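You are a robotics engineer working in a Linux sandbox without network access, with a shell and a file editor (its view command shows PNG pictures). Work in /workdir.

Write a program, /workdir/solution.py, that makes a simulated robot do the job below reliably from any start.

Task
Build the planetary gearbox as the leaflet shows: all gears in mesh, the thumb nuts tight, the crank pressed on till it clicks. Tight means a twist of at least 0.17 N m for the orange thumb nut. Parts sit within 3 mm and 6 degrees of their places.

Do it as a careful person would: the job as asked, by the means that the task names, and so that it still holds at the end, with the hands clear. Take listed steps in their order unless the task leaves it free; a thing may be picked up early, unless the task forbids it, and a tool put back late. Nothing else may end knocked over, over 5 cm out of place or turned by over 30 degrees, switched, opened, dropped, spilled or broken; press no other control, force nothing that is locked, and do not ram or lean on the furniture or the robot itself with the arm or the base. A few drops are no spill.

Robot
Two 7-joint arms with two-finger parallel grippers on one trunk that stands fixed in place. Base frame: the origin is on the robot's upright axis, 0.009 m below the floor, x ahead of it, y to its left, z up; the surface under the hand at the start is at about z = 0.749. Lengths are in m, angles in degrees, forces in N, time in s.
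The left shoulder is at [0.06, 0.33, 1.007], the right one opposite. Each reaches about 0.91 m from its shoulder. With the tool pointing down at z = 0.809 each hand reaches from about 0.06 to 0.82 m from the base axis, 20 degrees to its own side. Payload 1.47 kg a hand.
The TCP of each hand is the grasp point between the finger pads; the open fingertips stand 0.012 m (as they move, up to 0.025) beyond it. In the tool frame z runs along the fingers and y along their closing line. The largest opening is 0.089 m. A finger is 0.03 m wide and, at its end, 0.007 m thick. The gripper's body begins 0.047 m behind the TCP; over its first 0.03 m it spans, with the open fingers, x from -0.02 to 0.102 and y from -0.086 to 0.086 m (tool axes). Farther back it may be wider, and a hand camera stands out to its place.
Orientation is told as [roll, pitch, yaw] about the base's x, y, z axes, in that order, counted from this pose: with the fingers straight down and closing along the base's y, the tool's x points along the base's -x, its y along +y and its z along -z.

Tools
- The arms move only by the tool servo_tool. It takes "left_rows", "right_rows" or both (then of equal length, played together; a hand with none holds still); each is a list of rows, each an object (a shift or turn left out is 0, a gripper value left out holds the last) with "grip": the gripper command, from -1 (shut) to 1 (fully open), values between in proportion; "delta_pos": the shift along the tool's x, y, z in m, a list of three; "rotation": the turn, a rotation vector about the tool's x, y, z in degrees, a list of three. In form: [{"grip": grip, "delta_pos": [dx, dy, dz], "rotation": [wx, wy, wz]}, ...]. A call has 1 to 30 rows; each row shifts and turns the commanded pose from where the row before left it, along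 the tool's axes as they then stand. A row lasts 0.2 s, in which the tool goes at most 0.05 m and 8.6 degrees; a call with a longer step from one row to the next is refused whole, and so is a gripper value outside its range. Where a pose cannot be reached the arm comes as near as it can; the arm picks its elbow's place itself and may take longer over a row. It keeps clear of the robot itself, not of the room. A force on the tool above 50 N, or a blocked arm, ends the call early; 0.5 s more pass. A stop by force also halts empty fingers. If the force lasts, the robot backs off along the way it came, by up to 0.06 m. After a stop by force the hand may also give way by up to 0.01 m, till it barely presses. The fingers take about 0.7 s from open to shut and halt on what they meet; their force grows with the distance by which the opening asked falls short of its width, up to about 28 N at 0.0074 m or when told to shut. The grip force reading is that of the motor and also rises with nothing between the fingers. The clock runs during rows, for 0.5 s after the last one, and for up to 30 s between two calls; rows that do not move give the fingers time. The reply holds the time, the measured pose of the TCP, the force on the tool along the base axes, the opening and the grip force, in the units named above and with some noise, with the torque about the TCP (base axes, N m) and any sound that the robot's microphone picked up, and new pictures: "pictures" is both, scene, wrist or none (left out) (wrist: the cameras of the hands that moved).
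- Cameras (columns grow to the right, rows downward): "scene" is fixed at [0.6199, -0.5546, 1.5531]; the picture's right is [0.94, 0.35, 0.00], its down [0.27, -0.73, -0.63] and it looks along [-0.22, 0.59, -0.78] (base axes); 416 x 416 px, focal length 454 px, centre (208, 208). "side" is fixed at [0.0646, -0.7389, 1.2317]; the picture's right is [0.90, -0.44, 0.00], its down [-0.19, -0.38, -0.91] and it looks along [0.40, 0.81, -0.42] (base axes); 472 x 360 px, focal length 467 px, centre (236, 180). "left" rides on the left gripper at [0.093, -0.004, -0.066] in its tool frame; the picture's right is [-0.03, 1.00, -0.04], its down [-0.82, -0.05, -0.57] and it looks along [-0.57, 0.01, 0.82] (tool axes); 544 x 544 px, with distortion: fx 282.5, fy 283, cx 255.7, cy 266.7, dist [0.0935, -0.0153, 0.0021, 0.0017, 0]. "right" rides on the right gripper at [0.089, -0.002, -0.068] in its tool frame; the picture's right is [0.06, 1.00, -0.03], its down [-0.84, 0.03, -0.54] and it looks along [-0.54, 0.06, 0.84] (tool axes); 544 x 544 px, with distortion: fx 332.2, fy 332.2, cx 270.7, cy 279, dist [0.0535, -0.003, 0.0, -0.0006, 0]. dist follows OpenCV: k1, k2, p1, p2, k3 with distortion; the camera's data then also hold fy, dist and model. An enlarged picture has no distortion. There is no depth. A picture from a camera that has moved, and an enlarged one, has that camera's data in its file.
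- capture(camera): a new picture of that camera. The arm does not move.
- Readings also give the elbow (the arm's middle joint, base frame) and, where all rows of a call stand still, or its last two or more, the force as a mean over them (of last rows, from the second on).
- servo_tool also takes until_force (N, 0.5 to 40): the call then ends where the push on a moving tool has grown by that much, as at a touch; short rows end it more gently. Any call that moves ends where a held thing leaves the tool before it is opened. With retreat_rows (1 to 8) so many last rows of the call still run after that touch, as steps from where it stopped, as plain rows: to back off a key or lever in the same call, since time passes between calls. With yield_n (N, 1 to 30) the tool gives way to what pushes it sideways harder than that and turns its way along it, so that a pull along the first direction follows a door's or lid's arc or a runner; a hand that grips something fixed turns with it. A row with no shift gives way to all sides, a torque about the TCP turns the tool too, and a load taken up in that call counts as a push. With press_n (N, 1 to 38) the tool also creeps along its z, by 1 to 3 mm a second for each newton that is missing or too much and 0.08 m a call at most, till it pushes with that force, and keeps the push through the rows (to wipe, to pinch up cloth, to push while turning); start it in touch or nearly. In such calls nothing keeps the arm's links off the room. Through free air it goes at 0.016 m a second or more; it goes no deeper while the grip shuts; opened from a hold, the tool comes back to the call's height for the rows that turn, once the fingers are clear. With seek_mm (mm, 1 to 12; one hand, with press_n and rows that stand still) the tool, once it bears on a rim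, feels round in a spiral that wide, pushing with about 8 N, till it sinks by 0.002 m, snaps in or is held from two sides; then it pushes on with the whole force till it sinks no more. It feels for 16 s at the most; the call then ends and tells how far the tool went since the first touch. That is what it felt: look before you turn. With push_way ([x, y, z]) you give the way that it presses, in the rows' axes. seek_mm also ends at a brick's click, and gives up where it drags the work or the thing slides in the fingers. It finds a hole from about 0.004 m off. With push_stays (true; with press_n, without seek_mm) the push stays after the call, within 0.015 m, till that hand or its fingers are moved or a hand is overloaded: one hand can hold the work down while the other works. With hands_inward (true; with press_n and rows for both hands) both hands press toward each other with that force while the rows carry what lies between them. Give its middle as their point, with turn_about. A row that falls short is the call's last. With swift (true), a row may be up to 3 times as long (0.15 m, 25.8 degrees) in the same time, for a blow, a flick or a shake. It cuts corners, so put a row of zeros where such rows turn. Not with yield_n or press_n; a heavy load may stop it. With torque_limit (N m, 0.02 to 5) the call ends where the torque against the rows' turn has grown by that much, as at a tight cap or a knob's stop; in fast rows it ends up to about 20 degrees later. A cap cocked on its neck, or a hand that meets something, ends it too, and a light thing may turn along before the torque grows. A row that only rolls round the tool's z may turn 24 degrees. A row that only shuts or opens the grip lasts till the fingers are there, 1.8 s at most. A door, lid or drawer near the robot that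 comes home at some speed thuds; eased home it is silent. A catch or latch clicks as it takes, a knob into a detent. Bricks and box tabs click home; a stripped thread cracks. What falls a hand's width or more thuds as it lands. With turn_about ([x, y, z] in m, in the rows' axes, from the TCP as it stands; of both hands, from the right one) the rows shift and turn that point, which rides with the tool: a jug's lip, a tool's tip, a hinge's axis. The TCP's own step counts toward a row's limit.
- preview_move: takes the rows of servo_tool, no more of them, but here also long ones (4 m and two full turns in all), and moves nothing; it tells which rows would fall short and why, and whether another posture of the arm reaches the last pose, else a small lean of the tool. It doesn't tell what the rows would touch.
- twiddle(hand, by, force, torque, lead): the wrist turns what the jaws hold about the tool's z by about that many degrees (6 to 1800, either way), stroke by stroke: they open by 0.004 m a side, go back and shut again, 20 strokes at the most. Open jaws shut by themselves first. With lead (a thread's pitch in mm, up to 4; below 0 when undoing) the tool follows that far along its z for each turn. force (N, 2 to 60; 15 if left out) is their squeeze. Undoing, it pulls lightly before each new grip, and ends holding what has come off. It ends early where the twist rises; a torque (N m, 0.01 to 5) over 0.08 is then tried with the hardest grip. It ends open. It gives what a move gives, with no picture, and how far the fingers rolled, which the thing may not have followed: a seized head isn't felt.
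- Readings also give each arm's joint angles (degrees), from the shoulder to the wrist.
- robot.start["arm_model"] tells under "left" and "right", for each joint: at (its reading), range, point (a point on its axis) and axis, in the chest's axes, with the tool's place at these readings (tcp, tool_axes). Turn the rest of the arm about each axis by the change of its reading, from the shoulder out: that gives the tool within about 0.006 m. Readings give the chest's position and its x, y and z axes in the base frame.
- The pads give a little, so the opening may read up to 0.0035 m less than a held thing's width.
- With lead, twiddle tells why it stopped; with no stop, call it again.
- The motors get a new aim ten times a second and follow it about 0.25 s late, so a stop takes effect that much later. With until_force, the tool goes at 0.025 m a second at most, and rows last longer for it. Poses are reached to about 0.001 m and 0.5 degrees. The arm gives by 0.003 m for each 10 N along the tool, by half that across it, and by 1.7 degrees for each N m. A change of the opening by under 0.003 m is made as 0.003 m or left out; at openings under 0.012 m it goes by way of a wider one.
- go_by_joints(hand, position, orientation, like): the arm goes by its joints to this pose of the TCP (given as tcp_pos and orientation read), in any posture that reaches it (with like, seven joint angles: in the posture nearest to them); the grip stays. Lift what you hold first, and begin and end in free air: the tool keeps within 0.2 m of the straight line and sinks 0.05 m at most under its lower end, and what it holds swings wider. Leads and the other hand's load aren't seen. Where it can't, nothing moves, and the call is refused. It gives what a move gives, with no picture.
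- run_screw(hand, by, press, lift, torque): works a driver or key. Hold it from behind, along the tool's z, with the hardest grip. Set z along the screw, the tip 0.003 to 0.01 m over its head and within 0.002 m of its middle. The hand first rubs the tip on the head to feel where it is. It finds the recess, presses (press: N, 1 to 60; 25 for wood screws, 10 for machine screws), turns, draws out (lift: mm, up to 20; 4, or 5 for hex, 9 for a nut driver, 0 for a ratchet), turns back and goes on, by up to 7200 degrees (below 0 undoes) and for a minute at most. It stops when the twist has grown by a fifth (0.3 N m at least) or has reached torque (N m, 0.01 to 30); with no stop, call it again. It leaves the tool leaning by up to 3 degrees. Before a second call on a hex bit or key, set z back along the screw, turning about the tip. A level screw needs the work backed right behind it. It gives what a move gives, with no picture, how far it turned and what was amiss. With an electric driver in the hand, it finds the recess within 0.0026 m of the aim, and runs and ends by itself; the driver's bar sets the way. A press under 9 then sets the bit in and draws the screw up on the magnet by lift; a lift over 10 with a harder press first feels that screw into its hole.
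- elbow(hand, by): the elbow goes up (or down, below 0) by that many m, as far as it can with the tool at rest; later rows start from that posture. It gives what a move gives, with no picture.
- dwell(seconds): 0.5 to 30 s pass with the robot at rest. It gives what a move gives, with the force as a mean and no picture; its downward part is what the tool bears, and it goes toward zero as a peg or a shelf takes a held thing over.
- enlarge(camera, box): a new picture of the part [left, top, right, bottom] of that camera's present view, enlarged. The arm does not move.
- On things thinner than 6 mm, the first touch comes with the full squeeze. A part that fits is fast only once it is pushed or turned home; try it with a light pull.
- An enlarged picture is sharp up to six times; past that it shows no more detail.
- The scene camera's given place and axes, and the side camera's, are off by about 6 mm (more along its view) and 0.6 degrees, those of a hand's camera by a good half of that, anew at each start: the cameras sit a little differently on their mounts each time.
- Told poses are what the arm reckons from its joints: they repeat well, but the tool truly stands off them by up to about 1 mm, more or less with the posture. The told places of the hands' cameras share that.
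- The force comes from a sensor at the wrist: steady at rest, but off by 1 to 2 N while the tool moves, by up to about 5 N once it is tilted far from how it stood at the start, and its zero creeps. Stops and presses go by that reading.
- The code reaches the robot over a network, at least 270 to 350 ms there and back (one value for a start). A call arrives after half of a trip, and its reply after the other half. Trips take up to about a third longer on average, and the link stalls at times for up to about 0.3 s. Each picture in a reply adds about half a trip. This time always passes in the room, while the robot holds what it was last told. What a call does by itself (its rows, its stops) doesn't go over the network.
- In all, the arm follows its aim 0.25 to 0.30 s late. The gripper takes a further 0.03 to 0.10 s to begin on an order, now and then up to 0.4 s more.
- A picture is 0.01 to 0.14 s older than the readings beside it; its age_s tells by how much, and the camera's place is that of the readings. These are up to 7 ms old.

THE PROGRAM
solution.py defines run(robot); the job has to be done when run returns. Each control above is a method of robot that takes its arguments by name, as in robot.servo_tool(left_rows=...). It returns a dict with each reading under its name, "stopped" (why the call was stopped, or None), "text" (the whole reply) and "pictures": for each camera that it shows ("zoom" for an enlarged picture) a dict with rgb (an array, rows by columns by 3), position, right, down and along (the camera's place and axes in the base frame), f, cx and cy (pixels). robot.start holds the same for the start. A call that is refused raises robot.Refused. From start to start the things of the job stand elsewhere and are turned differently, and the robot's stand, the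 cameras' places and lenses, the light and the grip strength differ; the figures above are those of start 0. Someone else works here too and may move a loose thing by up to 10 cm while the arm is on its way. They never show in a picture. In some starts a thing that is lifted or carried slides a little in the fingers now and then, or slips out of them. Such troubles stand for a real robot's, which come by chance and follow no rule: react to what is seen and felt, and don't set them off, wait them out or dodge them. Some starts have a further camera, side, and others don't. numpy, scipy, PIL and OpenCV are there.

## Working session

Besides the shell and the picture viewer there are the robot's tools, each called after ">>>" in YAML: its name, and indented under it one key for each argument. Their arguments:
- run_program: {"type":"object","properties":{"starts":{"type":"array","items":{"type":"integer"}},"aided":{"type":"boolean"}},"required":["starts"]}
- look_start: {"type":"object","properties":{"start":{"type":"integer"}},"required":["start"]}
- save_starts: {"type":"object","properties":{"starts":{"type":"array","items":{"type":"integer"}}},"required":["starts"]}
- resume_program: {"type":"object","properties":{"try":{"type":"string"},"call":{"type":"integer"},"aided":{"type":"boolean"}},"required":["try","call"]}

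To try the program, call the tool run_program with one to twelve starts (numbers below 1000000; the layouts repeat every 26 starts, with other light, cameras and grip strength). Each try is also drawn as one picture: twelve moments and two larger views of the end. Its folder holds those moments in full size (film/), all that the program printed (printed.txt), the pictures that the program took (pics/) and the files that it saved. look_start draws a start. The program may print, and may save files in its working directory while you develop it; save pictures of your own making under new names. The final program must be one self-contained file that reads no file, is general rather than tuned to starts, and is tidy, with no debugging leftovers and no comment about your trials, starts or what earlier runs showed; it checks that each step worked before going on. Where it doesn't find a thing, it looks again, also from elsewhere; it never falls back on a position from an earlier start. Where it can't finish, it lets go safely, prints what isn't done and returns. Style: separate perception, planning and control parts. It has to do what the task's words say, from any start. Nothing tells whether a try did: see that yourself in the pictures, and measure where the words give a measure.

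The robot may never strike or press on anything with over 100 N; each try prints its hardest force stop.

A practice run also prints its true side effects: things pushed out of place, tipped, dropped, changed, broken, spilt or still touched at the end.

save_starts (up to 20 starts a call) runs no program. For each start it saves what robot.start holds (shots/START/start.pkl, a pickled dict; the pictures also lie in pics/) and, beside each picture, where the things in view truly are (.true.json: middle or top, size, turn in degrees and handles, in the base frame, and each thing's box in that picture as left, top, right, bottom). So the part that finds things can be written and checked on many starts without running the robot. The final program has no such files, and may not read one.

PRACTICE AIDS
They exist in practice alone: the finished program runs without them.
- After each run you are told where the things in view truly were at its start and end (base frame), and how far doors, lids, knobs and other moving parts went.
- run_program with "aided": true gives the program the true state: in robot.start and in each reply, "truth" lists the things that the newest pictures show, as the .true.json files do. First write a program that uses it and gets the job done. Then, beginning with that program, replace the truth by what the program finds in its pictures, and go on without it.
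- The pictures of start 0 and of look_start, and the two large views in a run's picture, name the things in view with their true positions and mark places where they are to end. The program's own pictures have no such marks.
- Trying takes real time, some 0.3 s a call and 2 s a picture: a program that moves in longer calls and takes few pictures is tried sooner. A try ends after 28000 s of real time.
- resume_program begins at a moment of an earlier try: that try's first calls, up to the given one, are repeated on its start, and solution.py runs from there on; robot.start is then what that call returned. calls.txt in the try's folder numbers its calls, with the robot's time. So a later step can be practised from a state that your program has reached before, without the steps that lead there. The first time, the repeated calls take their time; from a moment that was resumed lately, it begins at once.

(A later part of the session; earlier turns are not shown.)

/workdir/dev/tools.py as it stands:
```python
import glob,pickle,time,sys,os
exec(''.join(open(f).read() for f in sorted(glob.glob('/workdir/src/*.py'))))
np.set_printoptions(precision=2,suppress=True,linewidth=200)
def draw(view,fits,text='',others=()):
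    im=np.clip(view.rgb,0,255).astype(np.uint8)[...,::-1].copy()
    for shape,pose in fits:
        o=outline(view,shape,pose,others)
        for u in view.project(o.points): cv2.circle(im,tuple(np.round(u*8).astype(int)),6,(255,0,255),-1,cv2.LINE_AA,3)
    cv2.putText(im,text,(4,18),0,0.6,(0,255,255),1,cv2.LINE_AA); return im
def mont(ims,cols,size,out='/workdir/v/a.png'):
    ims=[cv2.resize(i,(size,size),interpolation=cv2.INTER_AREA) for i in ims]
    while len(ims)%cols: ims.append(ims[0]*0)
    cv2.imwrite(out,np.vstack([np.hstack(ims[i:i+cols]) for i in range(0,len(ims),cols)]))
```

```bash
cd /workdir; wc -l src/*.py dev/*.py; cat src/70_control.py src/80_job.py
```

```text
   116 src/10_geometry.py
   230 src/20_models.py
   235 src/30_fit.py
   188 src/40_survey.py
    73 src/50_reach.py
   189 src/60_plan.py
    59 src/65_leaflet.py
   103 src/70_control.py
   260 src/80_job.py
    26 dev/cranks.py
    31 dev/e1.py
    48 dev/e2.py
    21 dev/e3.py
    27 dev/e4.py
    95 dev/hook.py
    99 dev/lib0.py
    37 dev/meas.py
    51 dev/meas2.py
    17 dev/meas3.py
    14 dev/mk.py
    10 dev/mont.py
    49 dev/opt.py
    29 dev/p1.py
    19 dev/s1.py
    29 dev/s2.py
    27 dev/show.py
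    19 dev/t1.py
    13 dev/tools.py
    12 dev/x1.py
  2126 total
# ----------------------------------------------------------------------------------------------------------------
# Control: one arm with its gripper and camera
# ----------------------------------------------------------------------------------------------------------------

class Setback(Exception):
    """A step didn't go as planned; it may be tried anew."""


Load = namedtuple('Load', 'part held width')  # held is the part's pose in the tool frame


def camera_pose(picture):
    pose = shift(picture['position'])
    axes = np.transpose([picture[axis] for axis in ('right', 'down', 'along')])
    pose[:3, :3] = Rotation.from_matrix(axes).as_matrix()
    return pose


class Arm:
    """aim is the commanded pose, from which each row starts, and pose the measured one."""

    def __init__(self, robot, side):
        self.robot, self.side = robot, side
        start = robot.start
        self.reach = Reach(start['chest position'] + np.array(start['arm_model'][side]['point'][0]))
        self.outward = np.sign(self.reach.shoulder[1])
        self.pose = self.force = self.gap = None
        self.read(start)
        self.aim = self.pose
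        self.lens = start['pictures'][side]
        self.mount = inverse(self.pose) @ camera_pose(self.lens)
        self.mount_error = np.eye(4)
        self.table = None
        self.load = None

    def read(self, reply):
        orientation = Rotation.from_euler('xyz', reply[f'{self.side}_orientation'], degrees=True)
        self.pose = shift(reply[f'{self.side}_tcp_pos']) @ turn(*orientation.as_rotvec(degrees=True)) @ FINGERS_DOWN
        self.force, self.gap = np.array(reply[f'{self.side}_wrist_force']), reply[f'{self.side}_finger_gap']
        return reply

    def send(self, rows, **options):
        return self.read(self.robot.servo_tool(**{f'{self.side}_rows': rows}, **options))

    def follow(self, poses, **options):
        """Goes through the poses, one to a row. Tells whether the last one was reached."""
        for first in range(0, len(poses), 30):
            stretch = [self.aim] + poses[first:first + 30]
            steps = [inverse(before) @ after for before, after in itertools.pairwise(stretch)]
            reply = self.send([{'delta_pos': place_of(step).tolist(), 'rotation': turn_of(step).tolist()}
                               for step in steps], **options)
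            if reply['stopped'] or 'out of reach' in reply['text']:
                self.aim = self.pose
                return False
            lag = inverse(stretch[-1]) @ self.pose
            self.aim = stretch[-1] @ shift(0.15 * place_of(lag)) @ turn(*0.15 * turn_of(lag))
        return True

    def move(self, *goals, step=ROW_SHIFT, **options):
        legs = itertools.pairwise([self.aim, *goals])
        return self.follow([pose for leg in legs for pose in self.reach.line(*leg, step)], **options)

    def lower(self, goal, force, step=2.5 * MM):
        """Goes straight down to a pose, or till something pushes back. Tells whether it got there."""
        arrived = self.move(goal, step=step, until_force=force)
        if not arrived:
            self.aim = raised(goal, self.pose[2, 3] - goal[2, 3])
        return arrived

    def open_to(self, gap):
        if abs(gap - self.gap) > 2 * MM or self.load:
            self.send([{'grip': float(min(2 * gap / FULL_GAP - 1, 1))}])
        self.load = None

    def shut(self):
        self.send([{'grip': -1.0}])

    def boxes(self):
        """The hand and what it holds as boxes in the tool frame."""
        boxes = hand_boxes(round(self.gap, 3))
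        if self.load:
            corners = apply(self.load.held, self.load.part.shape.corners)
            boxes = np.concatenate([boxes, [[corners.min(axis=0), corners.max(axis=0)]]])
        return boxes

    def look(self, point=None, radius=None):
        """A view of all that the camera sees, or of a ball about a point."""
        size = np.array(self.lens['rgb'].shape[1::-1])
        centre, half = size / 2, size.min() / 2
        if point is not None:
            local = apply(inverse(self.pose @ self.mount @ self.mount_error), point)
            slope = local[:2] / max(local[2], 0.02)
            bulge = np.polyval([self.lens['dist'][1], self.lens['dist'][0], 1], min(slope @ slope, 1))
            half = np.clip(self.lens['f'] * bulge * radius / max(local[2], 0.02), half / 6, half)
            centre = np.clip([self.lens['cx'], self.lens['cy']] + self.lens['f'] * bulge * slope, half, size - half)
        box = np.clip(np.r_[centre - half, centre + half], 0, np.r_[size, size])
        picture = self.robot.enlarge(camera=self.side, box=box.tolist())['pictures']['zoom']
        told = camera_pose(picture)
        self.pose = told @ inverse(self.mount)
        return View(picture['rgb'], told @ self.mount_error, picture['f'], (picture['cx'], picture['cy']),
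                    Part(hand_shape(round(self.gap / MM)), self.pose))


# ----------------------------------------------------------------------------------------------------------------
# The job
# ----------------------------------------------------------------------------------------------------------------

SURE = 0.55  # the score from which a fit is believed
SURVEY_HEIGHT = 1.12


class Crew:
    """The two arms, of which one works while the other waits at its side, and their ways of looking."""

    def __init__(self, robot):
        self.bench = Bench()
        self.arms = [Arm(robot, side) for side in ('left', 'right')]
        self.planner = Planner(self.bench, [arm.reach for arm in self.arms])
        self.arm = None

    def park(self, arm):
        rest = hand_pose([0.3, 0.5 * arm.outward, SURVEY_HEIGHT], 150 * arm.outward)
        self.go_aloft(arm, rest)

    def go_aloft(self, arm, pose):
        """Takes an arm to a pose above everything, drawing it in as it rises."""
        start = raised(arm.aim, np.clip(SURVEY_HEIGHT - 0.22 - arm.aim[2, 3], 0, None))
        overreach = max(0.0, arm.reach.distance(place_of(start)) - 0.6) * toward(arm.reach.bearing(place_of(start)))
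        arm.move(start, shift(-overreach) @ raised(start, SURVEY_HEIGHT - start[2, 3]), pose)

    def call(self, reach):
        """Makes the arm with this reach the working one."""
        arm = next(arm for arm in self.arms if arm.reach is reach)
        if self.arm not in (None, arm):
            self.park(self.arm)
        if arm.table is not None:
            self.bench.set_table(arm.table)
        self.arm = arm
        return arm

    def go(self, pose):
        arm = self.arm
        route = self.planner.route(arm.reach, arm.aim, pose, arm.boxes(), arm.load and arm.load.part)
        if not arm.move(*route):
            self.fail(pose, 'the arm stopped on its way')

    def fail(self, pose, reason):
        self.planner.failures.append((self.arm.reach, pose))
        raise Setback(reason)

    def go_to_look(self, point, radius, like):
        arm = self.arm
        poses = self.planner.viewpoints(arm.reach, arm.mount, point, radius, like, arm.boxes(),
                                        arm.load and arm.load.part)
        pose = next(poses, None)
        if pose is None:
            self.fail(like, 'no place to look from')
        self.go(pose)

    def stations(self):
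        return [(arm, hand_pose([x, y * arm.outward, SURVEY_HEIGHT], 180, lean)) for arm in self.arms
                for x, y, lean in ((0.4, 0.13, 20), (0.62, 0.13, 35), (0.62, 0.4, 35), (0.4, 0.4, 20))]

    def scan(self, view, is_mine, tumbled):
        """Looks closely at each patch in a view that may be a missing part. Gives the parts found with their views."""
        bench, found = self.bench, []
        plan = PlanView(view, bench.table)
        for tint in (PLAIN, TEAL, YELLOW, RED, WHITE):
            if not any(shape.tint == tint for shape in bench.missing()):
                continue
            for patch in sorted(plan.patches(tint, bench.parts), key=lambda patch: -patch.radius):
                shapes = [shape for shape in bench.missing() if could_be(patch, shape)]
                if shapes and is_mine(patch):
                    close = self.arm.look(patch.middle, 1.25 * patch.radius + 0.025)
                    shape, fit = identify(close, patch, shapes, bench.table, tumbled, bench.near(patch.middle, 0.1))
                    if fit.score > SURE and not any(length(part.middle - apply(fit.pose, shape.middle)) < 12 * MM
                                                    for part in bench.parts):
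                        bench.parts.append(Part(shape, fit.pose))
                        found.append((self.arm, bench.parts[-1], close))
        return found

    def survey(self):
        """Finds the kit and the clutter, and then how the cameras sit on the hands."""
        bench, stations, clouds, found = self.bench, self.stations(), [], []
        eyes = np.array([place_of(pose @ arm.mount) for arm, pose in stations])
        for arm in self.arms:
            self.park(arm)
        for (arm, pose), eye in zip(stations, eyes):
            self.call(arm.reach)
            views = []
            for side in (-0.025, 0.025):
                self.go_aloft(arm, shift(side * (pose @ arm.mount)[:3, 0]) @ pose)
                views.append(arm.look())
            points = stereo_points(*views)
            clouds.append((arm, views[0], points))
            if bench.table is None:
                bench.table = commonest_height(points) - 5 * MM

            def is_mine(patch):
                heights = points[length((points - patch.middle)[:, :2]) < patch.radius + 0.01, 2] - bench.table
                return (length(eye - patch.middle) < length(eyes - patch.middle).min() + 0.03
                        and len(heights) > 5 and np.median(heights) < 0.04)

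            found += self.scan(views[1], is_mine, False)
        for arm in self.arms[::-1]:
            self.calibrate(self.call(arm.reach))
        self.call(self.arm.reach)
        for arm, part, view in found:
            view.camera = view.camera @ arm.mount_error
            guess = raised(part.pose, bench.table - part.cloud[:, 2].min())
            fit = locate(view, part.shape, [guess], 15 * MM, resting(0.5 * MM, 0 if part.upright else 5))
            part.pose = fit.pose if fit.score > SURE else guess
        bench.take_stock(np.vstack([apply(view.camera @ arm.mount_error @ inverse(view.camera), points)
                                    for arm, view, points in clouds]))

    def calibrate(self, arm):
        """Finds how the camera sits on the hand, and the bench's height, by looking at a bearing from all sides."""
        bench, obstacles = self.bench, self.planner.obstacles()
        for mark in sorted(bench.all(BEARING), key=lambda part: abs(arm.reach.distance(part.middle) - 0.45)
                           + length(part.middle - bench.base.middle) / 2):
            views, points, guess = [], [], mark.pose
            for twist, lean, slant, distance in ((-130, 0, 28, 0.21), (-65, 0, 14, 0.19), (0, 25, 35, 0.21),
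                                                 (0, 0, 25, 0.3), (0, -20, 22, 0.2), (65, 0, 42, 0.24),
                                                 (130, 0, 14, 0.19), (130, 0, 40, 0.23)):
                tool = hand_pose(0, arm.reach.bearing(mark.middle) + 180 + twist, lean)
                sight = place_of(arm.mount) + distance * turn(y=-slant)[:3, 2]
                tool = placed(tool, mark.middle - apply(tool, sight))
                if arm.reach.strain(tool) == np.inf or self.planner.clearance(arm.reach, tool, arm.boxes(), obstacles) < 0.012:
                    continue
                self.go(tool)
                view = arm.look(place_of(guess), 0.03)
                fit = locate(view, BEARING, [guess], 16 * MM, resting(0.02))
                if fit.score > SURE:
                    views.append(view)
                    points.append(place_of(fit.pose))
            if len(views) >= 6:
                arm.mount_error, place, scatter = calibrate(views, points)
                arm.table = place[2]
                return
        raise Setback('no calibration')

    def refit(self, view, part, radius, turns=False, spread=None):
        """Fits a part anew near where it was, and moves it there if it is found. Tells whether it was."""
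        guesses = all_turns(part.shape, part.pose) if turns else [part.pose]
        spread = resting(0.3 * MM, 0 if part.upright else 3) if spread is None else spread
        load = [Part(self.arm.load.part.shape, self.arm.pose @ self.arm.load.held)] if self.arm.load else []
        others = [other for other in self.bench.near(part.middle, 0.1, part)
                  if not (self.arm.load and other is self.arm.load.part)]
        fit = locate(view, part.shape, guesses, radius, spread, others + load)
        if fit.score > SURE - 0.1:
            self.bench.put(part, like(part.shape, fit.pose, part.pose))
        return fit.score > SURE - 0.1


class Builder(Crew):
    def pick(self, part, transfer):
        arm = self.call(transfer.reach)
        before = part.pose
        self.go_to_look(part.middle, part.shape.radius + 12 * MM, part.pose @ transfer.grasp.tool)
        arm.open_to(transfer.opening)
        view = arm.look(part.middle, part.shape.radius + 12 * MM)
        if not (self.refit(view, part, 8 * MM, part.shape.period == 30) or self.refit(view, part, 15 * MM, True)):
            self.bench.parts.remove(part)
            raise Setback(f'the {part.shape.name} is not where it was')
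        tool = part.pose @ transfer.grasp.tool
        self.go(raised(tool, part.cloud[:, 2].max() - tool[2, 3] + 0.04))
        if not arm.lower(tool, 4, step=5 * MM) and arm.pose[2, 3] > tool[2, 3] + 1.5 * MM:
            self.fail(tool, 'the fingers met something')
        arm.shut()
        if abs(arm.gap - transfer.grasp.width) > 2.5 * MM:
            arm.open_to(transfer.opening)
            self.fail(tool, f'the {part.shape.name} is not between the fingers as planned')
        held = inverse(transfer.grasp.tool)
        held = shift(place_of(inverse(arm.pose) @ tool) * [1, 0, 1]) @ held
        arm.load = Load(part, held, arm.gap)

    def check_load(self):
        arm = self.arm
        part, held, width = arm.load
        if abs(arm.gap - width) > 3 * MM:
            raise Setback(f'the {part.shape.name} has left the fingers')
        view = arm.look(apply(arm.pose @ held, part.shape.middle), part.shape.radius + 8 * MM)
        expected = arm.pose @ held
        spread = np.array([0.6 * MM, 0.6 * MM, 0.4 * MM, 0.5, 0.5, 4])
        fit = refine([view], part.shape, expected, spread, axes=arm.pose[:3, :3], others=self.bench.near(place_of(expected), 0.2, part))
        if fit.score > SURE - 0.1:
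            arm.load = arm.load._replace(held=inverse(arm.pose) @ fit.pose)

    def let_go(self):
        arm = self.arm
        part, held, width = arm.load
        part.pose = arm.pose @ held
        arm.open_to(width + LETTING_GO)

    def set_down(self, goal):
        arm = self.arm
        self.go(raised(goal @ inverse(arm.load.held), 0.03))
        self.check_load()
        arm.lower(raised(goal @ inverse(arm.load.held), -0.5 * MM), 3)
        part = arm.load.part
        self.let_go()
        if part.upright:
            part.pose = level([*place_of(part.pose)[:2], self.bench.table], yaw_of(part.pose))

    def find_seat(self, seat, like):
        arm, bench = self.arm, self.bench
        middle = place_of(bench.base.pose) + 0.025 * UP
        self.go_to_look(middle, 0.095, like)
        view = arm.look(middle, 0.1)
        if not self.refit(view, bench.base, 8 * MM):
            raise Setback('the base is not where it was')
        if not bench.fitted(SUN):
            for shape in (RING, CARRIER, PLANET):
                for part in bench.fitted(shape):
                    self.refit(view, part, 2 * MM, shape is PLANET)
        if seat.shape.footprint < 0.06:
            point = np.r_[seat.point[:2], bench.table + (seat.entry + seat.height) / 2]
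            self.refit(arm.look(point, 0.025), seat.guide, 1.5 * MM, spread=np.array([1 * MM, 1 * MM, 0, 0, 0, 0]))

    def insert(self, seat, goal):
        arm = self.arm
        self.find_seat(seat, goal @ inverse(arm.load.held))
        self.check_load()
        tool = seat.goal_like(goal) @ inverse(arm.load.held)
        over = raised(tool, seat.entry - seat.height + 5 * MM)
        self.go(raised(tool, (STUD_TOP + 22) * MM - seat.height))
        arm.lower(over, 5, step=5 * MM)
        arm.lower(raised(tool, -2 * MM), 6, step=2 * MM)

    def check_seated(self, part, seat):
        arm = self.arm
        views = [arm.look(part.middle, part.shape.radius + 10 * MM)]
        self.go_to_look(part.middle, part.shape.radius + 10 * MM, arm.aim)
        views.append(arm.look(part.middle, part.shape.radius + 10 * MM))
        others = self.bench.near(part.middle, 0.1, part)
        guess = search(views[1], part.shape, [part.pose], 2 * MM, others)[0].pose
        fit = refine(views, part.shape, guess, resting(0.01, 5), others=others, radius=2.5 * MM)
        part.pose, part.host = fit.pose, seat.host

    def build_in(self, seat):
        for _ in range(5):
            parts = sorted(self.bench.loose(seat.shape), key=lambda part: length(part.middle - seat.point))
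            plans = [(part, self.planner.fitting(part, seat.goals())) for part in parts]
            plans = [plan for plan in plans if plan[1]]
            if not plans:
                part = parts[0]
                transfer = (not part.upright and self.planner.righting(part, seat.point)) or self.planner.relay(part, seat.point)
                self.pick(part, transfer)
                self.set_down(transfer.goal)
                continue
            part, transfer = min(plans, key=lambda plan: plan[1].cost + 0.3 * (plan[1].reach is not self.arm.reach))
            self.pick(part, transfer)
            self.insert(seat, transfer.goal)
            self.let_go()
            self.check_seated(part, seat)
            return


def run(robot):
    builder = Builder(robot)
    builder.survey()
    for seat in leaflet(builder.bench):
        builder.build_in(seat)
```

```bash
cd /workdir; cat src/10_geometry.py src/20_models.py src/65_leaflet.py
```

```text
"""Builds the planetary gearbox of the leaflet with a two-armed robot.

The file has five parts: geometry and the models of the parts, perception (pictures to poses), planning
(poses to grasps and paths), control (the arms) and the job itself (the leaflet's steps, each one checked).
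Lengths are in metres and angles in degrees; only the models are written down in millimetres.
A pose is a 4 x 4 matrix, in the base frame unless its name says otherwise.
"""
import itertools
from collections import namedtuple
from functools import cached_property, lru_cache

import cv2
import numpy as np
from scipy.optimize import least_squares
from scipy.spatial import ConvexHull, cKDTree
from scipy.spatial.transform import Rotation

# ----------------------------------------------------------------------------------------------------------------
# Geometry
# ----------------------------------------------------------------------------------------------------------------

MM = 0.001
UP = np.array([0.0, 0.0, 1.0])
FINGERS_DOWN = np.diag([-1.0, 1.0, -1.0, 1.0])


def wrap(angle, period=360.0):
    return (angle + period / 2) % period - period / 2


def length(vectors):
    return np.linalg.norm(vectors, axis=-1)


def unit(vectors):
    return vectors / np.maximum(length(vectors), 1e-12)[..., None]


def heading(vector):
    return np.degrees(np.arctan2(vector[..., 1], vector[..., 0]))


def toward(angle):
    """The level unit vector with this heading."""
    return np.array([np.cos(np.radians(angle)), np.sin(np.radians(angle)), 0.0])


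def shift(vector):
    pose = np.eye(4)
    pose[:3, 3] = vector
    return pose


def turn(x=0.0, y=0.0, z=0.0):
    """The pose of a rotation vector."""
    pose = np.eye(4)
    pose[:3, :3] = cv2.Rodrigues(np.radians(np.array([x, y, z], float)))[0]
    return pose


def turn_of(pose):
    return Rotation.from_matrix(pose[:3, :3]).as_rotvec(degrees=True)


def inverse(pose):
    return np.linalg.inv(pose)


def apply(pose, points):
    return np.asarray(points) @ pose[:3, :3].T + pose[:3, 3]


def place_of(pose):
    return pose[..., :3, 3]


def placed(pose, point):
    """The pose with the same axes at another point."""
    return shift(point - place_of(pose)) @ pose


def raised(pose, height):
    return shift(height * UP) @ pose


def yaw_of(pose):
    return heading(pose[:3, 0])


def tilt_of(pose):
    return np.degrees(np.arccos(np.clip(pose[..., 2, 2], -1, 1)))


def level(point, yaw=0.0):
    return shift(point) @ turn(z=yaw)


def swing(start, end):
    """The smallest rotation vector that takes one direction into another."""
    axis = np.cross(start, end)
    return unit(axis) * np.degrees(np.arctan2(length(axis), np.dot(start, end)))


def thinned(points, cell):
    return points[np.sort(np.unique(np.floor(points / cell), axis=0, return_index=True)[1])]


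def box_corners(boxes):
    return np.array([corner for box in boxes for corner in itertools.product(*box.T)])


def distance_to_segment(points, start, end):
    share = np.clip((points - start) @ (end - start) / ((end - start) @ (end - start)), 0, 1)
    return length(points - start - share[:, None] * (end - start))


# ----------------------------------------------------------------------------------------------------------------
# Models: each thing is a set of convex solids and of circles on their faces; its origin is under its axis
# ----------------------------------------------------------------------------------------------------------------

PLAIN, RED, TEAL, YELLOW, WHITE = 'plain', 'red', 'teal', 'yellow', 'white'
THIRDS = (0, 120, 240)
STUD_CIRCLE, PLANET_CIRCLE = 71, 36
PIN_TOP, STUD_TOP = 40, 75

# outward is 1 where the tint lies inside the circle, -1 where it lies around it; facing is 1 on a top face.
Circle = namedtuple('Circle', 'radius z tint outward facing at', defaults=(PLAIN, 1, 1, (0, 0)))


class Solid:
    def __init__(self, tint, corners_mm):
        self.tint = tint
        self.corners = np.array(corners_mm, float) * MM
        self.faces = np.unique(ConvexHull(self.corners).equations.round(7), axis=0)
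        self.middle = self.corners.mean(axis=0)
        self.radius = length(self.corners - self.middle).max()


class Shape:
    """period is the turn about z after which the shape looks the same, 0 for a round one."""

    def __init__(self, name, tint, period, solids, circles=()):
        self.name, self.tint, self.period, self.solids, self.circles = name, tint, period, solids, circles
        self.corners = np.vstack([solid.corners for solid in solids])
        self.height = self.corners[:, 2].max()
        self.middle = (self.corners.min(axis=0) + self.corners.max(axis=0)) / 2 * (UP if period < 360 else 1)
        self.radius = length(self.corners - self.middle).max()
        self.footprint = length((self.corners - self.middle)[:, :2]).max()
        self.middles = np.array([solid.middle for solid in solids])
        self.radii = np.array([solid.radius for solid in solids])

    @cached_property
    def cloud(self):
        """Points a few millimetres apart all over the shape."""
        points = [self.corners]
        for solid in self.solids:
            spans = zip(solid.corners.min(axis=0), solid.corners.max(axis=0))
            grid = np.array(list(itertools.product(*(np.linspace(*span, int(np.ptp(span) / (4 * MM)) + 3)
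                                                     for span in spans))))
            walls = [np.c_[solid.corners[:, :2], np.full(len(solid.corners), z)] for z in np.unique(grid[:, 2])]
            grid = np.vstack([grid, *walls])
            depth = -(grid @ solid.faces[:, :3].T + solid.faces[:, 3]).max(axis=1)
            points.append(grid[(depth > -0.1 * MM) & (depth < 1 * MM)])
        return thinned(np.vstack(points), 2 * MM)


def polar(radius, angle):
    return radius * toward(angle)[:2]


def turned(tint, profile, at=(0, 0), facets=36):
    """A solid of revolution from (radius, z) pairs."""
    fuller = 1 + (np.pi / facets) ** 2 / 3
    return Solid(tint, [(*(at + polar(radius * fuller, angle)), z)
                        for radius, z in profile for angle in np.arange(facets) * 360 / facets])


def spoke(tint, angle, corners):
    """A solid from (radius, half width, z) corners, mirrored about the ray at this angle."""
    return Solid(tint, [(*(polar(radius, angle) + polar(side * half, angle + 90)), z)
                        for radius, half, z in corners for side in (-1, 1)])


def bar(tint, angle, start, end, half, height):
    return spoke(tint, angle, [(radius, half, z) for radius in (start, end) for z in (0, height)])


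def gear_body(tint, foot):
    flank = [(14.6, 1.75), (16.3, 2.1), (18, 1.8), (19.5, 1.1), (20.6, 0.4)]
    corners = [(radius, half, z) for radius, half in flank for z in (foot + 2, foot + 14)]
    corners += [(radius, half, z) for radius, half in ((14.6, 0.6), (20.6, 0.15)) for z in (foot, foot + 16)]
    return ([turned(tint, [(14.6, foot), (15, foot + 0.4), (15, foot + 15.6), (14.6, foot + 16)])]
            + [spoke(tint, angle, corners) for angle in range(0, 360, 30)])


def base_shape():
    studs = [polar(STUD_CIRCLE, angle) for angle in THIRDS]
    solids = [turned(PLAIN, [(84, 0), (84, 12.4), (83.4, 13)], facets=120),
              turned(PLAIN, [(3.8, 13), (3.8, PIN_TOP - 2), (2.6, PIN_TOP)], facets=24)]
    solids += [turned(PLAIN, [(3, 13), (3, STUD_TOP - 1.7), (2, STUD_TOP)], at, 24) for at in studs]
    return Shape('gearbox base', PLAIN, 120, solids,
                 [Circle(2.6, PIN_TOP)] + [Circle(2, STUD_TOP, at=at) for at in studs])


def bearing_shape():
    circles = [Circle(radius, z, RED, outward, facing)
               for z, facing in ((6.7, 1), (0.3, -1)) for radius, outward in ((9.4, 1), (5.95, -1))]
    return Shape('bearing', RED, 0, [turned(PLAIN, [(10.6, 0), (11, 0.4), (11, 6.6), (10.6, 7)])], circles)


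def carrier_shape():
    pins = [polar(PLANET_CIRCLE, angle) for angle in THIRDS]
    solids = [turned(WHITE, [(18, 0), (18, 9.4)])] + [bar(WHITE, angle, 0, 36, 10, 9.4) for angle in THIRDS]
    solids += [turned(WHITE, [(10, 0), (10, 9.4)], at) for at in pins]
    solids += [turned(WHITE, [(3.8, 9.4), (3.8, 16.9), (2.6, 18.9)], at, 24) for at in pins]
    return Shape('planet carrier', WHITE, 120, solids, [Circle(5.4, 9.4, WHITE, -1), Circle(12, 0, WHITE, -1, -1)])


def ring_shape():
    lugs = [polar(STUD_CIRCLE, angle) for angle in THIRDS]
    wall = [(radius, half, z) for radius, half in ((57.3, 5.1), (62.92, 5.52)) for z in (0, 24)]
    tooth = [(radius, half, z) for radius, half in ((57.4, 2.9), (51.8, 0.5)) for z in (2.8, 21.5)]
    tooth += [(radius, half, z) for radius, half in ((57.4, 1), (51.8, 0.4)) for z in (0, 24)]
    solids = [spoke(TEAL, angle, corners) for angle in range(5, 360, 10) for corners in (wall, tooth)]
    solids += [bar(TEAL, angle, 60, STUD_CIRCLE, 9, 24) for angle in THIRDS]
    solids += [turned(TEAL, [(9, 0), (9, 24)], at) for at in lugs]
    return Shape('ring gear', TEAL, 120, solids, [Circle(3.4, 24, TEAL, -1, at=at) for at in lugs])


def planet_shape():
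    return Shape('planet gear', YELLOW, 30, gear_body(YELLOW, 0) + [turned(YELLOW, [(9, 16), (9, 24.6), (8.6, 25)])],
                 [Circle(5.1, 25), Circle(11.4, 0, facing=-1)])


def sun_shape():
    solids = [turned(RED, [(8, 0), (8, 27.4), (7.6, 27.8)]),
              turned(PLAIN, [(3.8, 27.8), (3.8, 54.2), (2.6, 56.2)], facets=24)]
    return Shape('sun gear', RED, 30, gear_body(RED, 1.8) + solids, [Circle(2.6, 56.2)])


def spacer_shape():
    circles = [Circle(radius, z, PLAIN, 1, facing) for radius, z, facing in
               ((7.25, 18, 1), (4.4, 18, 1), (3.3, 17.1, 1), (7.25, 0, -1), (4.4, 0, -1), (3.3, 0.9, -1))]
    return Shape('spacer', WHITE, 0, [turned(PLAIN, [(7.1, 0), (7.5, 0.4), (7.5, 17.6), (7.1, 18)])], circles)


def bridge_shape():
    ends = [polar(STUD_CIRCLE, angle) for angle in THIRDS]
    solids = [turned(TEAL, [(18, 0), (18, 9.2)])] + [bar(TEAL, angle, 0, STUD_CIRCLE, 9, 9.2) for angle in THIRDS]
    solids += [turned(TEAL, [(9, 0), (9, 9.2)], at) for at in ends]
    return Shape('bridge', TEAL, 120, solids, [Circle(11.2, 9.2)] + [Circle(3.4, 9.2, at=at) for at in ends])


def nut_shape():
    lobe = [(radius - inset, half, z) for radius, half in ((11.3, 3), (12.2, 1.3), (12.5, 0.4))
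            for inset, z in ((1, 3), (0, 4), (0, 12), (1, 13))]
    solids = [turned(RED, [(7, 0), (7, 3)]), turned(RED, [(10.7, 3), (11.7, 4), (11.7, 12), (10.7, 13)])]
    return Shape('thumb nut', RED, 30, solids + [spoke(RED, angle, lobe) for angle in range(0, 360, 30)],
                 [Circle(5.45, 13, RED, -1)])


def crank_shape():
    solids = [turned(RED, [(9.6, 0), (10, 0.4), (10, 13.1), (9.2, 14.1)]), bar(RED, 0, 0, 38, 6, 9.1),
              turned(RED, [(7.5, 0), (7.5, 9.1), (6.05, 10.6)], (38, 0)),
              turned(RED, [(6.05, 10.6), (7.3, 27), (6.6, 28.7), (4.5, 30)], (38, 0))]
    return Shape('crank', RED, 360, solids, [Circle(5.1, 0, facing=-1)])


BASE, BEARING, CARRIER, RING, PLANET = base_shape(), bearing_shape(), carrier_shape(), ring_shape(), planet_shape()
SUN, SPACER, BRIDGE, NUT, CRANK = sun_shape(), spacer_shape(), bridge_shape(), nut_shape(), crank_shape()
KIT = {BASE: 1, BEARING: 5, CARRIER: 1, RING: 1, PLANET: 3, SUN: 1, SPACER: 3, BRIDGE: 1, NUT: 3, CRANK: 1}

# The turns about its own x by which a part can come to rest.
RESTS = {PLANET: (90, 142, 180), SUN: (90, 114), SPACER: (90,), NUT: (90, 180), CRANK: (90, -90),
         CARRIER: (180,), BEARING: (90,)}

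# Where the jaws can shut on a thing: the middle between them, the headings of their closing line, the width, and
# the span of heights that the pads may touch. fits tells that the part can be built in while held so.
Hold = namedtuple('Hold', 'at headings width low high fits', defaults=(True,))
ANY_HEADING, BETWEEN_TEETH = range(0, 360, 15), range(15, 360, 30)
HOLDS = {
    BASE: [Hold((0, 0), ANY_HEADING, 7.6, 20, 38)],
    BEARING: [Hold((0, 0), ANY_HEADING, 22, 1.6, 7)],
    CARRIER: [Hold(polar(33, angle), (angle - 90, angle + 90), 20, 2, 9.4) for angle in THIRDS],
    RING: [Hold(polar(56.5, lug + angle), (lug + angle, lug + angle + 180), 13, low, 24)
           for lug in THIRDS for angle in (30, 40, 60, 80, 90) for low in (12.5, 19)],
    PLANET: [Hold((0, 0), ANY_HEADING, 18, 17.6, 25), Hold((0, 0), BETWEEN_TEETH, 40, 2, 14, False)],
    SUN: [Hold((0, 0), ANY_HEADING, 16, 19.8, 27.8), Hold((0, 0), BETWEEN_TEETH, 40, 2, 16, False)],
    SPACER: [Hold((0, 0), ANY_HEADING, 15, 4, 18)],
    BRIDGE: [Hold(polar(34, angle), (angle - 90, angle + 90), 18, 1.8, 9.2) for angle in THIRDS],
    NUT: [Hold((0, 0), BETWEEN_TEETH, 24.3, 4, 12)],
    CRANK: [Hold((0, 0), (90, 270), 20, 3, 14), Hold((17.75, 0), (0, 180), 55.5, 1.6, 14, False)],
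}

FULL_GAP, LETTING_GO = 0.089, 0.007


def fingertip(gap):
    """How far the fingertips stand beyond the TCP at this opening; they swing on 55 mm links."""
    return np.sqrt(0.055 ** 2 - (gap / 2 - 0.009) ** 2) - 0.0298


@lru_cache(maxsize=None)
def hand_boxes(gap):
    """The hand as boxes in the tool frame, each as its lowest and highest corner."""
    pad, tip = gap / 2 / MM, fingertip(gap) / MM
    finger = [((-15, pad, tip - 48), (15, pad + 7, tip)),
              ((-12, pad + 7, tip - 48), (12, pad + 14, tip - 12.5)),
              ((-13, pad + 2, tip - 56), (13, pad + 27, tip - 39)),
              ((-13, pad + 2, -70), (13, 63 + 0.55 * pad, tip - 56))]
    mirrored = [((x0, -y1, z0), (x1, -y0, z1)) for (x0, y0, z0), (x1, y1, z1) in finger]
    body = [((-22, -52, -78), (33, 52, -36)), ((-57, -52, -125), (40, 52, -78)),
            ((-42, -55, -200), (42, 55, -125)), ((33, -8, -125), (90, 8, -85)), ((72, -17, -102), (116, 17, -58))]
    return np.array(finger + mirrored + body) * MM


@lru_cache(maxsize=None)
def hand_shape(gap_mm):
    return Shape('hand', PLAIN, 360, [Solid(PLAIN, box_corners([box]) / MM) for box in hand_boxes(gap_mm * MM)[:9]])


class Part:
    """A thing as last seen. Once it is built in, host is the thing that it rides on."""

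    def __init__(self, shape, pose):
        self.shape, self.pose, self.host = shape, pose, None

    @property
    def middle(self):
        return apply(self.pose, self.shape.middle)

    @property
    def cloud(self):
        return apply(self.pose, self.shape.cloud)

    @property
    def upright(self):
        return tilt_of(self.pose) < 25


def lying(shape, tilt):
    """The pose of a shape that rests on the plane z = 0 with this tilt, its middle over the origin."""
    pose = turn(x=tilt) @ turn(z=15 if tilt and shape.period == 30 else 0) @ shift(-shape.middle)
    return raised(pose, -apply(pose, shape.corners)[:, 2].min())


# ----------------------------------------------------------------------------------------------------------------
# Planning: the leaflet
# ----------------------------------------------------------------------------------------------------------------

class Seat:
    """Where a part goes: over a point of its host, at a height above the bench, by way of a pin that ends at entry.
    guide is the thing with that pin, and yaw a function that tells how the part has to be turned."""

    def __init__(self, bench, shape, host, at, height, entry, guide=None, yaw=None):
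        self.bench, self.shape, self.host, self.at = bench, shape, host, np.r_[at, 0] * MM
        self.height, self.entry, self.guide = height * MM, entry * MM, guide or host
        self.yaw = yaw or (lambda seat: yaw_of(host.pose))

    @property
    def point(self):
        return np.r_[apply(self.host.pose, self.at)[:2], self.bench.table + self.height]

    def goals(self):
        return [level(self.point, self.yaw(self) + angle) for angle in range(0, 360, self.shape.period % 360 or 15)]

    def goal_like(self, pose):
        if self.shape.period % 360 == 0:
            return level(self.point, yaw_of(pose))
        return min(self.goals(), key=lambda goal: abs(wrap(yaw_of(goal) - yaw_of(pose))))


def planet_yaw(seat):
    """The turn that puts a planet's tooth into a gap of the ring, which has three times as many."""
    ring = seat.bench.fitted(RING)[0].pose
    direction = heading(seat.point - place_of(ring))
    return direction + 3 * (yaw_of(ring) - direction)


def sun_yaw(seat):
    """The turn that gives the sun a gap for each planet's nearest tooth."""
    yaws = [15 + 2 * heading(planet.middle - seat.point) - yaw_of(planet.pose) for planet in seat.bench.fitted(PLANET)]
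    return heading(sum(toward(12 * yaw) for yaw in yaws)) / 12


def leaflet(bench):
    """The seats in the leaflet's order."""
    base, centre = bench.base, (0, 0)
    pins, studs = ([polar(radius, angle) for angle in THIRDS] for radius in (PLANET_CIRCLE, STUD_CIRCLE))
    yield Seat(bench, BEARING, base, centre, 13, PIN_TOP)
    yield Seat(bench, CARRIER, base, centre, 14, PIN_TOP, bench.fitted(BEARING)[0])
    carrier = bench.fitted(CARRIER)[0]
    yield from (Seat(bench, BEARING, carrier, pin, 23.4, 33) for pin in pins)
    yield Seat(bench, RING, base, centre, 13, STUD_TOP)
    for bearing in [bearing for bearing in bench.fitted(BEARING) if bearing.host is carrier]:
        yield Seat(bench, PLANET, bearing, centre, 24, 37, yaw=planet_yaw)
    yield Seat(bench, SUN, base, centre, 23.4, 50, carrier, sun_yaw)
    sun = bench.fitted(SUN)[0]
    yield from (Seat(bench, SPACER, base, stud, 37, STUD_TOP) for stud in studs)
    yield Seat(bench, BRIDGE, base, centre, 55, 80)
    yield Seat(bench, BEARING, sun, centre, 57.2, 80)
    yield from (Seat(bench, NUT, base, stud, 64.2, STUD_TOP) for stud in studs)
    yield Seat(bench, CRANK, sun, centre, 70, 80)
```

```bash
cd /workdir; cat dev/hook.py dev/mk.py dev/show.py; ls runs/014_start0/pics | head -50
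```

```text
# ======== development hook ========
import pickle, time, os, sys, traceback, builtins, base64, zlib
np.set_printoptions(precision=1, suppress=True, linewidth=220)
_log = open('log.txt', 'w'); _S = dict(calls=0, clock=0, views=0, job=None, t0=time.time(), seat=0)
def log(*a): builtins.print('%d/%.0f' % (_S['calls'], _S['clock']), *a, file=_log, flush=True)
def P_(p): return '(%.1f %.1f %.1f y%.1f t%.1f)' % (*(place_of(p)[:2] * 1e3), (p[2, 3] - (_S['job'].bench.table or 0)) * 1e3, yaw_of(p), min(tilt_of(p), 180 - tilt_of(p)))
def wrap_robot(robot):
    for name in ('servo_tool', 'enlarge', 'capture', 'twiddle', 'dwell', 'preview_move', 'go_by_joints', 'elbow'):
        def make(name, f):
            def g(**k):
                r = f(**k); _S['calls'] += 1; _S['clock'] = r.get('clock', _S['clock'])
                if name == 'enlarge': _S['pic'] = r['pictures']['zoom']; _S['truth'] = r.get('truth'); return r
                side = k.get('hand') or ('left' if 'left_rows' in k else 'right')
                extra = [l for l in r['text'].split('\n') if l and not l.startswith(('left_', 'right_', 'chest', 'clock')) and 'joints allow' not in l]
                extra = [l.replace('the force on the tool changed by as much as was asked; the commanded pose now lies on the row\'s line, as far along as the tool got', 'TOUCH') for l in extra]
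                if side + '_tcp_pos' in r:
                    log('    ', name[:5], side[0], len(k.get(side + '_rows', [])), {a: b for a, b in k.items() if 'rows' not in a and a != 'hand'} or '',
                        (np.array(r[side + '_tcp_pos']) - [0, 0, _S['job'].bench.table or 0]) * 1e3, np.array(r[side + '_orientation']), 'F', np.array(r[side + '_wrist_force']), 'T%.2f' % r[side + '_wrist_torque'][2], 'gap%.1f' % (r[side + '_finger_gap'] * 1e3), *extra)
                return r
            return g
        setattr(robot, name, make(name, getattr(robot, name)))
def traced(owner, name, show=None, before=None):
    f = getattr(owner, name) if owner else globals()[name]
    def g(*a, **k):
        if before: before(*a, **k)
        r = f(*a, **k)
        if show: show(r, *a, **k)
        return r
    if owner: setattr(owner, name, g)
    else: globals()[name] = g
_fits = open('fits.pkl', 'wb')
def _looked(v, arm, *a, **k):
    _S['views'] += 1; v.id = _S['calls']
    pickle.dump(('view', v.id, dict(jpg=cv2.imencode('.jpg', _S['pic']['rgb'][..., ::-1], [1, 95, cv2.IMWRITE_JPEG_SAMPLING_FACTOR, 0x111111])[1], camera=v.camera, focal=v.focal, centre=v.centre + .5, tool=arm.pose, gap=arm.gap, side=arm.side, truth=_S['truth'], table=_S['job'].bench.table)), _fits); _fits.flush()
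def _refined(r, views, shape, pose, spread, prior=None, axes=None, others=(), radius=None):
    if sys._getframe(2).f_code.co_name in ('<genexpr>', 'locate') and _S.get('in_locate'): return
    _note(r, views, shape, pose, others)
def _note(r, views, shape, pose, others):
    log('  fit', [v.id for v in views], shape.name, P_(r.pose), 'd', (place_of(r.pose) - place_of(pose)) * 1e3, 'dy%.1f' % wrap(yaw_of(r.pose) - yaw_of(pose), shape.period or 1e-3), 's%.2f' % r.score)
    pickle.dump(('fit', [v.id for v in views], dict(shape=shape.name, pose=r.pose, guess=pose, score=r.score, cameras=[v.camera for v in views], others=[(o.shape.name, o.pose) for o in others])), _fits); _fits.flush()
def _located(r, view, shape, guesses, radius, spread, others=()):
    _S['in_locate'] = False; _note(r, [view], shape, guesses[0], others)
traced(Arm, 'look', _looked); traced(None, 'refine', _refined); traced(None, 'locate', _located, lambda *a, **k: _S.update(in_locate=True))
traced(None, 'calibrate', lambda r, v, p: log('CAL', len(v), place_of(r[0]) * 1e3, np.round(turn_of(r[0]), 2).tolist(), np.round(r[1] * 1e3, 2).tolist(), 'scatter %.2f' % r[2]))
def _desc(x):
    if isinstance(x, Part): return x.shape.name + P_(x.pose)
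    if isinstance(x, Seat): return 'seat:' + x.shape.name + str((x.point - [0, 0, x.bench.table]) * 1e3)
    if isinstance(x, Transfer): return 'T(%s c%.1f open%.0f goal%s)' % ('L' if x.reach.shoulder[1] > 0 else 'R', x.cost, x.opening * 1e3, P_(x.goal))
    if isinstance(x, np.ndarray) and x.shape == (4, 4): return P_(x)
    return x.name if isinstance(x, Shape) else '%.4f' % x if isinstance(x, float) else getattr(x, 'side', '') if '<' in str(x) else str(x)[:40]
for _c in Builder.__mro__[:-1]:
    for _n, _f in list(vars(_c).items()):
        if callable(_f) and _n not in ('__init__', 'go', 'go_aloft', 'refit', 'stations', 'call', 'go_to_look', 'fail', 'neighbours'):
            traced(_c, _n, None, lambda self, *a, _n=_n, **k: log(_n.upper(), *map(_desc, a)))
Setback.__init__ = lambda self, *a: (log('SETBACK', *a), Exception.__init__(self, *a))[1]
def _dump(job):
    b = job.bench
    return dict(table=b.table, clutter=b.clutter.astype(np.float16), extent=b.extent, parts=[(p.shape.name, p.pose, b.parts.index(p.host) if p.host else None) for p in b.parts],
                arms=[(a.mount, a.mount_error, a.table, a.aim, a.load and (b.parts.index(a.load.part), a.load.held, a.load.width)) for a in job.arms], arm=job.arms.index(job.arm), seat=_S['seat'], start=_S['start'])
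def checkpoint(job, *a):
    job.arm.robot.dwell(seconds=0.5)
    pickle.dump(('state', _S['calls'], _dump(job)), _fits); _fits.flush(); log('CHECKPOINT', _S['calls'], 'seat', _S['seat'], 'wall %.0f' % (time.time() - _S['t0']))
def _restore(job, d):
    b = job.bench; by = {s.name: s for s in KIT}
    b.table, b.clutter, b.extent = d['table'], d['clutter'].astype(float), d['extent']; b.parts = [Part(by[n], p) for n, p, h in d['parts']]
    for p, (n, _, h) in zip(b.parts, d['parts']): p.host = None if h is None else b.parts[h]
    for a, v in zip(job.arms, d['arms']):
        a.mount, a.mount_error, a.table, a.aim, l = v; a.load = l and Load(b.parts[l[0]], *l[1:])
    job.arm = job.arms[d['arm']]
_init = Builder.__init__
def _init2(self, robot): _S['job'] = self; _init(self, robot)
Builder.__init__ = _init2
_build = Builder.build_in
def _build2(self, seat):
    if not (STATE and _S['seat'] < _S['state']['seat']):
        checkpoint(self)
        if _S['seat'] >= STOP: raise SystemExit
        (globals().get('experiment') or _build)(self, seat)
    _S['seat'] += 1
Builder.build_in = _build2
_run = run
def run(robot):
    wrap_robot(robot)
    if STATE:
        d = _S['state'] = pickle.loads(zlib.decompress(base64.b64decode(STATE))); _S['calls'] = d['calls']
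        pics = {k: dict(p, rgb=np.zeros((544, 544, 3), np.uint8)) for k, p in d['start']['pictures'].items()}
        robot.start = {**d['start'], **robot.start, 'pictures': pics}
        Builder.survey = lambda self: _restore(self, d)
    _S['start'] = dict(robot.start, pictures={k: dict(p, rgb=None) for k, p in robot.start['pictures'].items()}, truth=None, text='')
    try: _run(robot)
    except SystemExit: pass
    except Exception: log(traceback.format_exc()); builtins.print('CRASH', traceback.format_exc()[-300:])
    log('END wall %.0f' % (time.time() - _S['t0']))
"""mk.py [final] [stop=N] [from=runs/X:CALL] [exp=file]"""
import sys,glob,pickle,base64,zlib
o=dict(a.split('=') if '=' in a else (a,1) for a in sys.argv[1:])
s=''.join(open(f).read() for f in sorted(glob.glob('/workdir/src/*.py')))
if 'final' not in o:
    st=None
    if 'from' in o:
        d,c=o['from'].split(':'); f=open('/workdir/runs/'+d+'/fits.pkl','rb')
        while True:
            k,i,v=pickle.load(f)
            if k=='state' and i==int(c): st=base64.b64encode(zlib.compress(pickle.dumps(dict(v,calls=i)))).decode(); break
    s+='\nSTOP = %s\nSTATE = %r\n'%(o.get('stop',99),st)+open('/workdir/dev/hook.py').read()
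    if 'exp' in o: s+=open(o['exp']).read()
compile(s,'solution.py','exec'); open('/workdir/solution.py','w').write(s)
"""show.py RUN id id ... : overlays of the best fit per shape"""
exec(open('/workdir/dev/tools.py').read())
BY={s.name:s for s in KIT}
def load_run(run):
    f=open(glob.glob('/workdir/runs/%s/fits.pkl'%run)[0],'rb'); V,F,S={},[],{}
    while True:
        try: k,i,v=pickle.load(f)
        except Exception: return V,F,S
        if k=='view': V[i]=v
        elif k=='fit': F.append((i,v))
        else: S[i]=v
def mkview(v,cam=None): return View(cv2.imdecode(v['jpg'],1)[...,::-1],v['camera'] if cam is None else cam,v['focal'],v['centre'],Part(hand_shape(round(v['gap']*1e3)),v['tool']))
def oth(f): return [Part(BY[n],p) for n,p in f['others']]
def picture(V,F,i,tag=''):
    fs=[(f,f['cameras'][ids.index(i)]) for ids,f in F if i in ids]
    fs=[x for x in fs if x[0]['score']>.45] or sorted(fs,key=lambda x:x[0]['score'])[-1:]
    v=mkview(V[i]); im=cv2.imdecode(V[i]['jpg'],1)
    for f,c in fs:
        v.camera=c
        for u in v.project(outline(v,BY[f['shape']],f['pose'],oth(f),1.5).points): cv2.circle(im,tuple(np.round(u*8).astype(int)),5,(255,0,255),-1,cv2.LINE_AA,3)
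    return cv2.putText(im,tag+'%d '%i+' '.join('%s%.0f'%(f['shape'][:3],f['score']*100) for f,c in fs),(4,20),0,.7,(0,255,255),2,cv2.LINE_AA)
if __name__=='__main__':
    ims=[]
    for a in sys.argv[1:]:
        if 'start' in a: V,F,S=load_run(a); continue
        lo,hi=(a.split('-')*2)[:2]; ims+=[picture(V,F,i) for i in V if int(lo)<=i<=int(hi)]
    c=min(len(ims),3 if len(ims)<=6 else 4 if len(ims)<=12 else 6); mont(ims,c,min(544,1560//c))
122_zoom.json
122_zoom.png
128_zoom.json
128_zoom.png
129_zoom.json
129_zoom.png
130_zoom.json
130_zoom.png
142_zoom.json
142_zoom.png
144_zoom.json
144_zoom.png
146_zoom.json
146_zoom.png
151_zoom.json
151_zoom.png
157_zoom.json
157_zoom.png
158_zoom.json
158_zoom.png
159_zoom.json
159_zoom.png
170_zoom.json
170_zoom.png
173_zoom.json
173_zoom.png
175_zoom.json
175_zoom.png
179_zoom.json
179_zoom.png
185_zoom.json
185_zoom.png
186_zoom.json
186_zoom.png
187_zoom.json
187_zoom.png
199_zoom.json
199_zoom.png
201_zoom.json
201_zoom.png
203_zoom.json
203_zoom.png
```

```bash
cd /workdir; python3 dev/show.py 014_start0 103-119; cat runs/014_start0/calls.txt | tail -80 | head -30; cat runs/014_start0/printed.txt | head
```

```text
91 142.0 s enlarge
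92 143.7 s servo_tool
93 144.1 s enlarge
94 146.4 s dwell
95 147.8 s dwell
96 156.4 s servo_tool
97 158.1 s servo_tool
98 158.4 s enlarge
99 160.2 s servo_tool
100 162.1 s servo_tool
101 163.4 s servo_tool
102 165.8 s servo_tool
103 166.2 s enlarge
104 166.8 s enlarge
105 167.4 s enlarge
106 168.7 s servo_tool
107 171.8 s servo_tool
108 174.1 s servo_tool
109 177.0 s servo_tool
110 179.9 s servo_tool
111 182.9 s servo_tool
112 185.8 s servo_tool
113 188.7 s servo_tool
114 191.6 s servo_tool
115 192.0 s enlarge
116 193.9 s servo_tool
117 194.3 s enlarge
118 196.1 s servo_tool
119 196.5 s enlarge
120 198.1 s dwell
```

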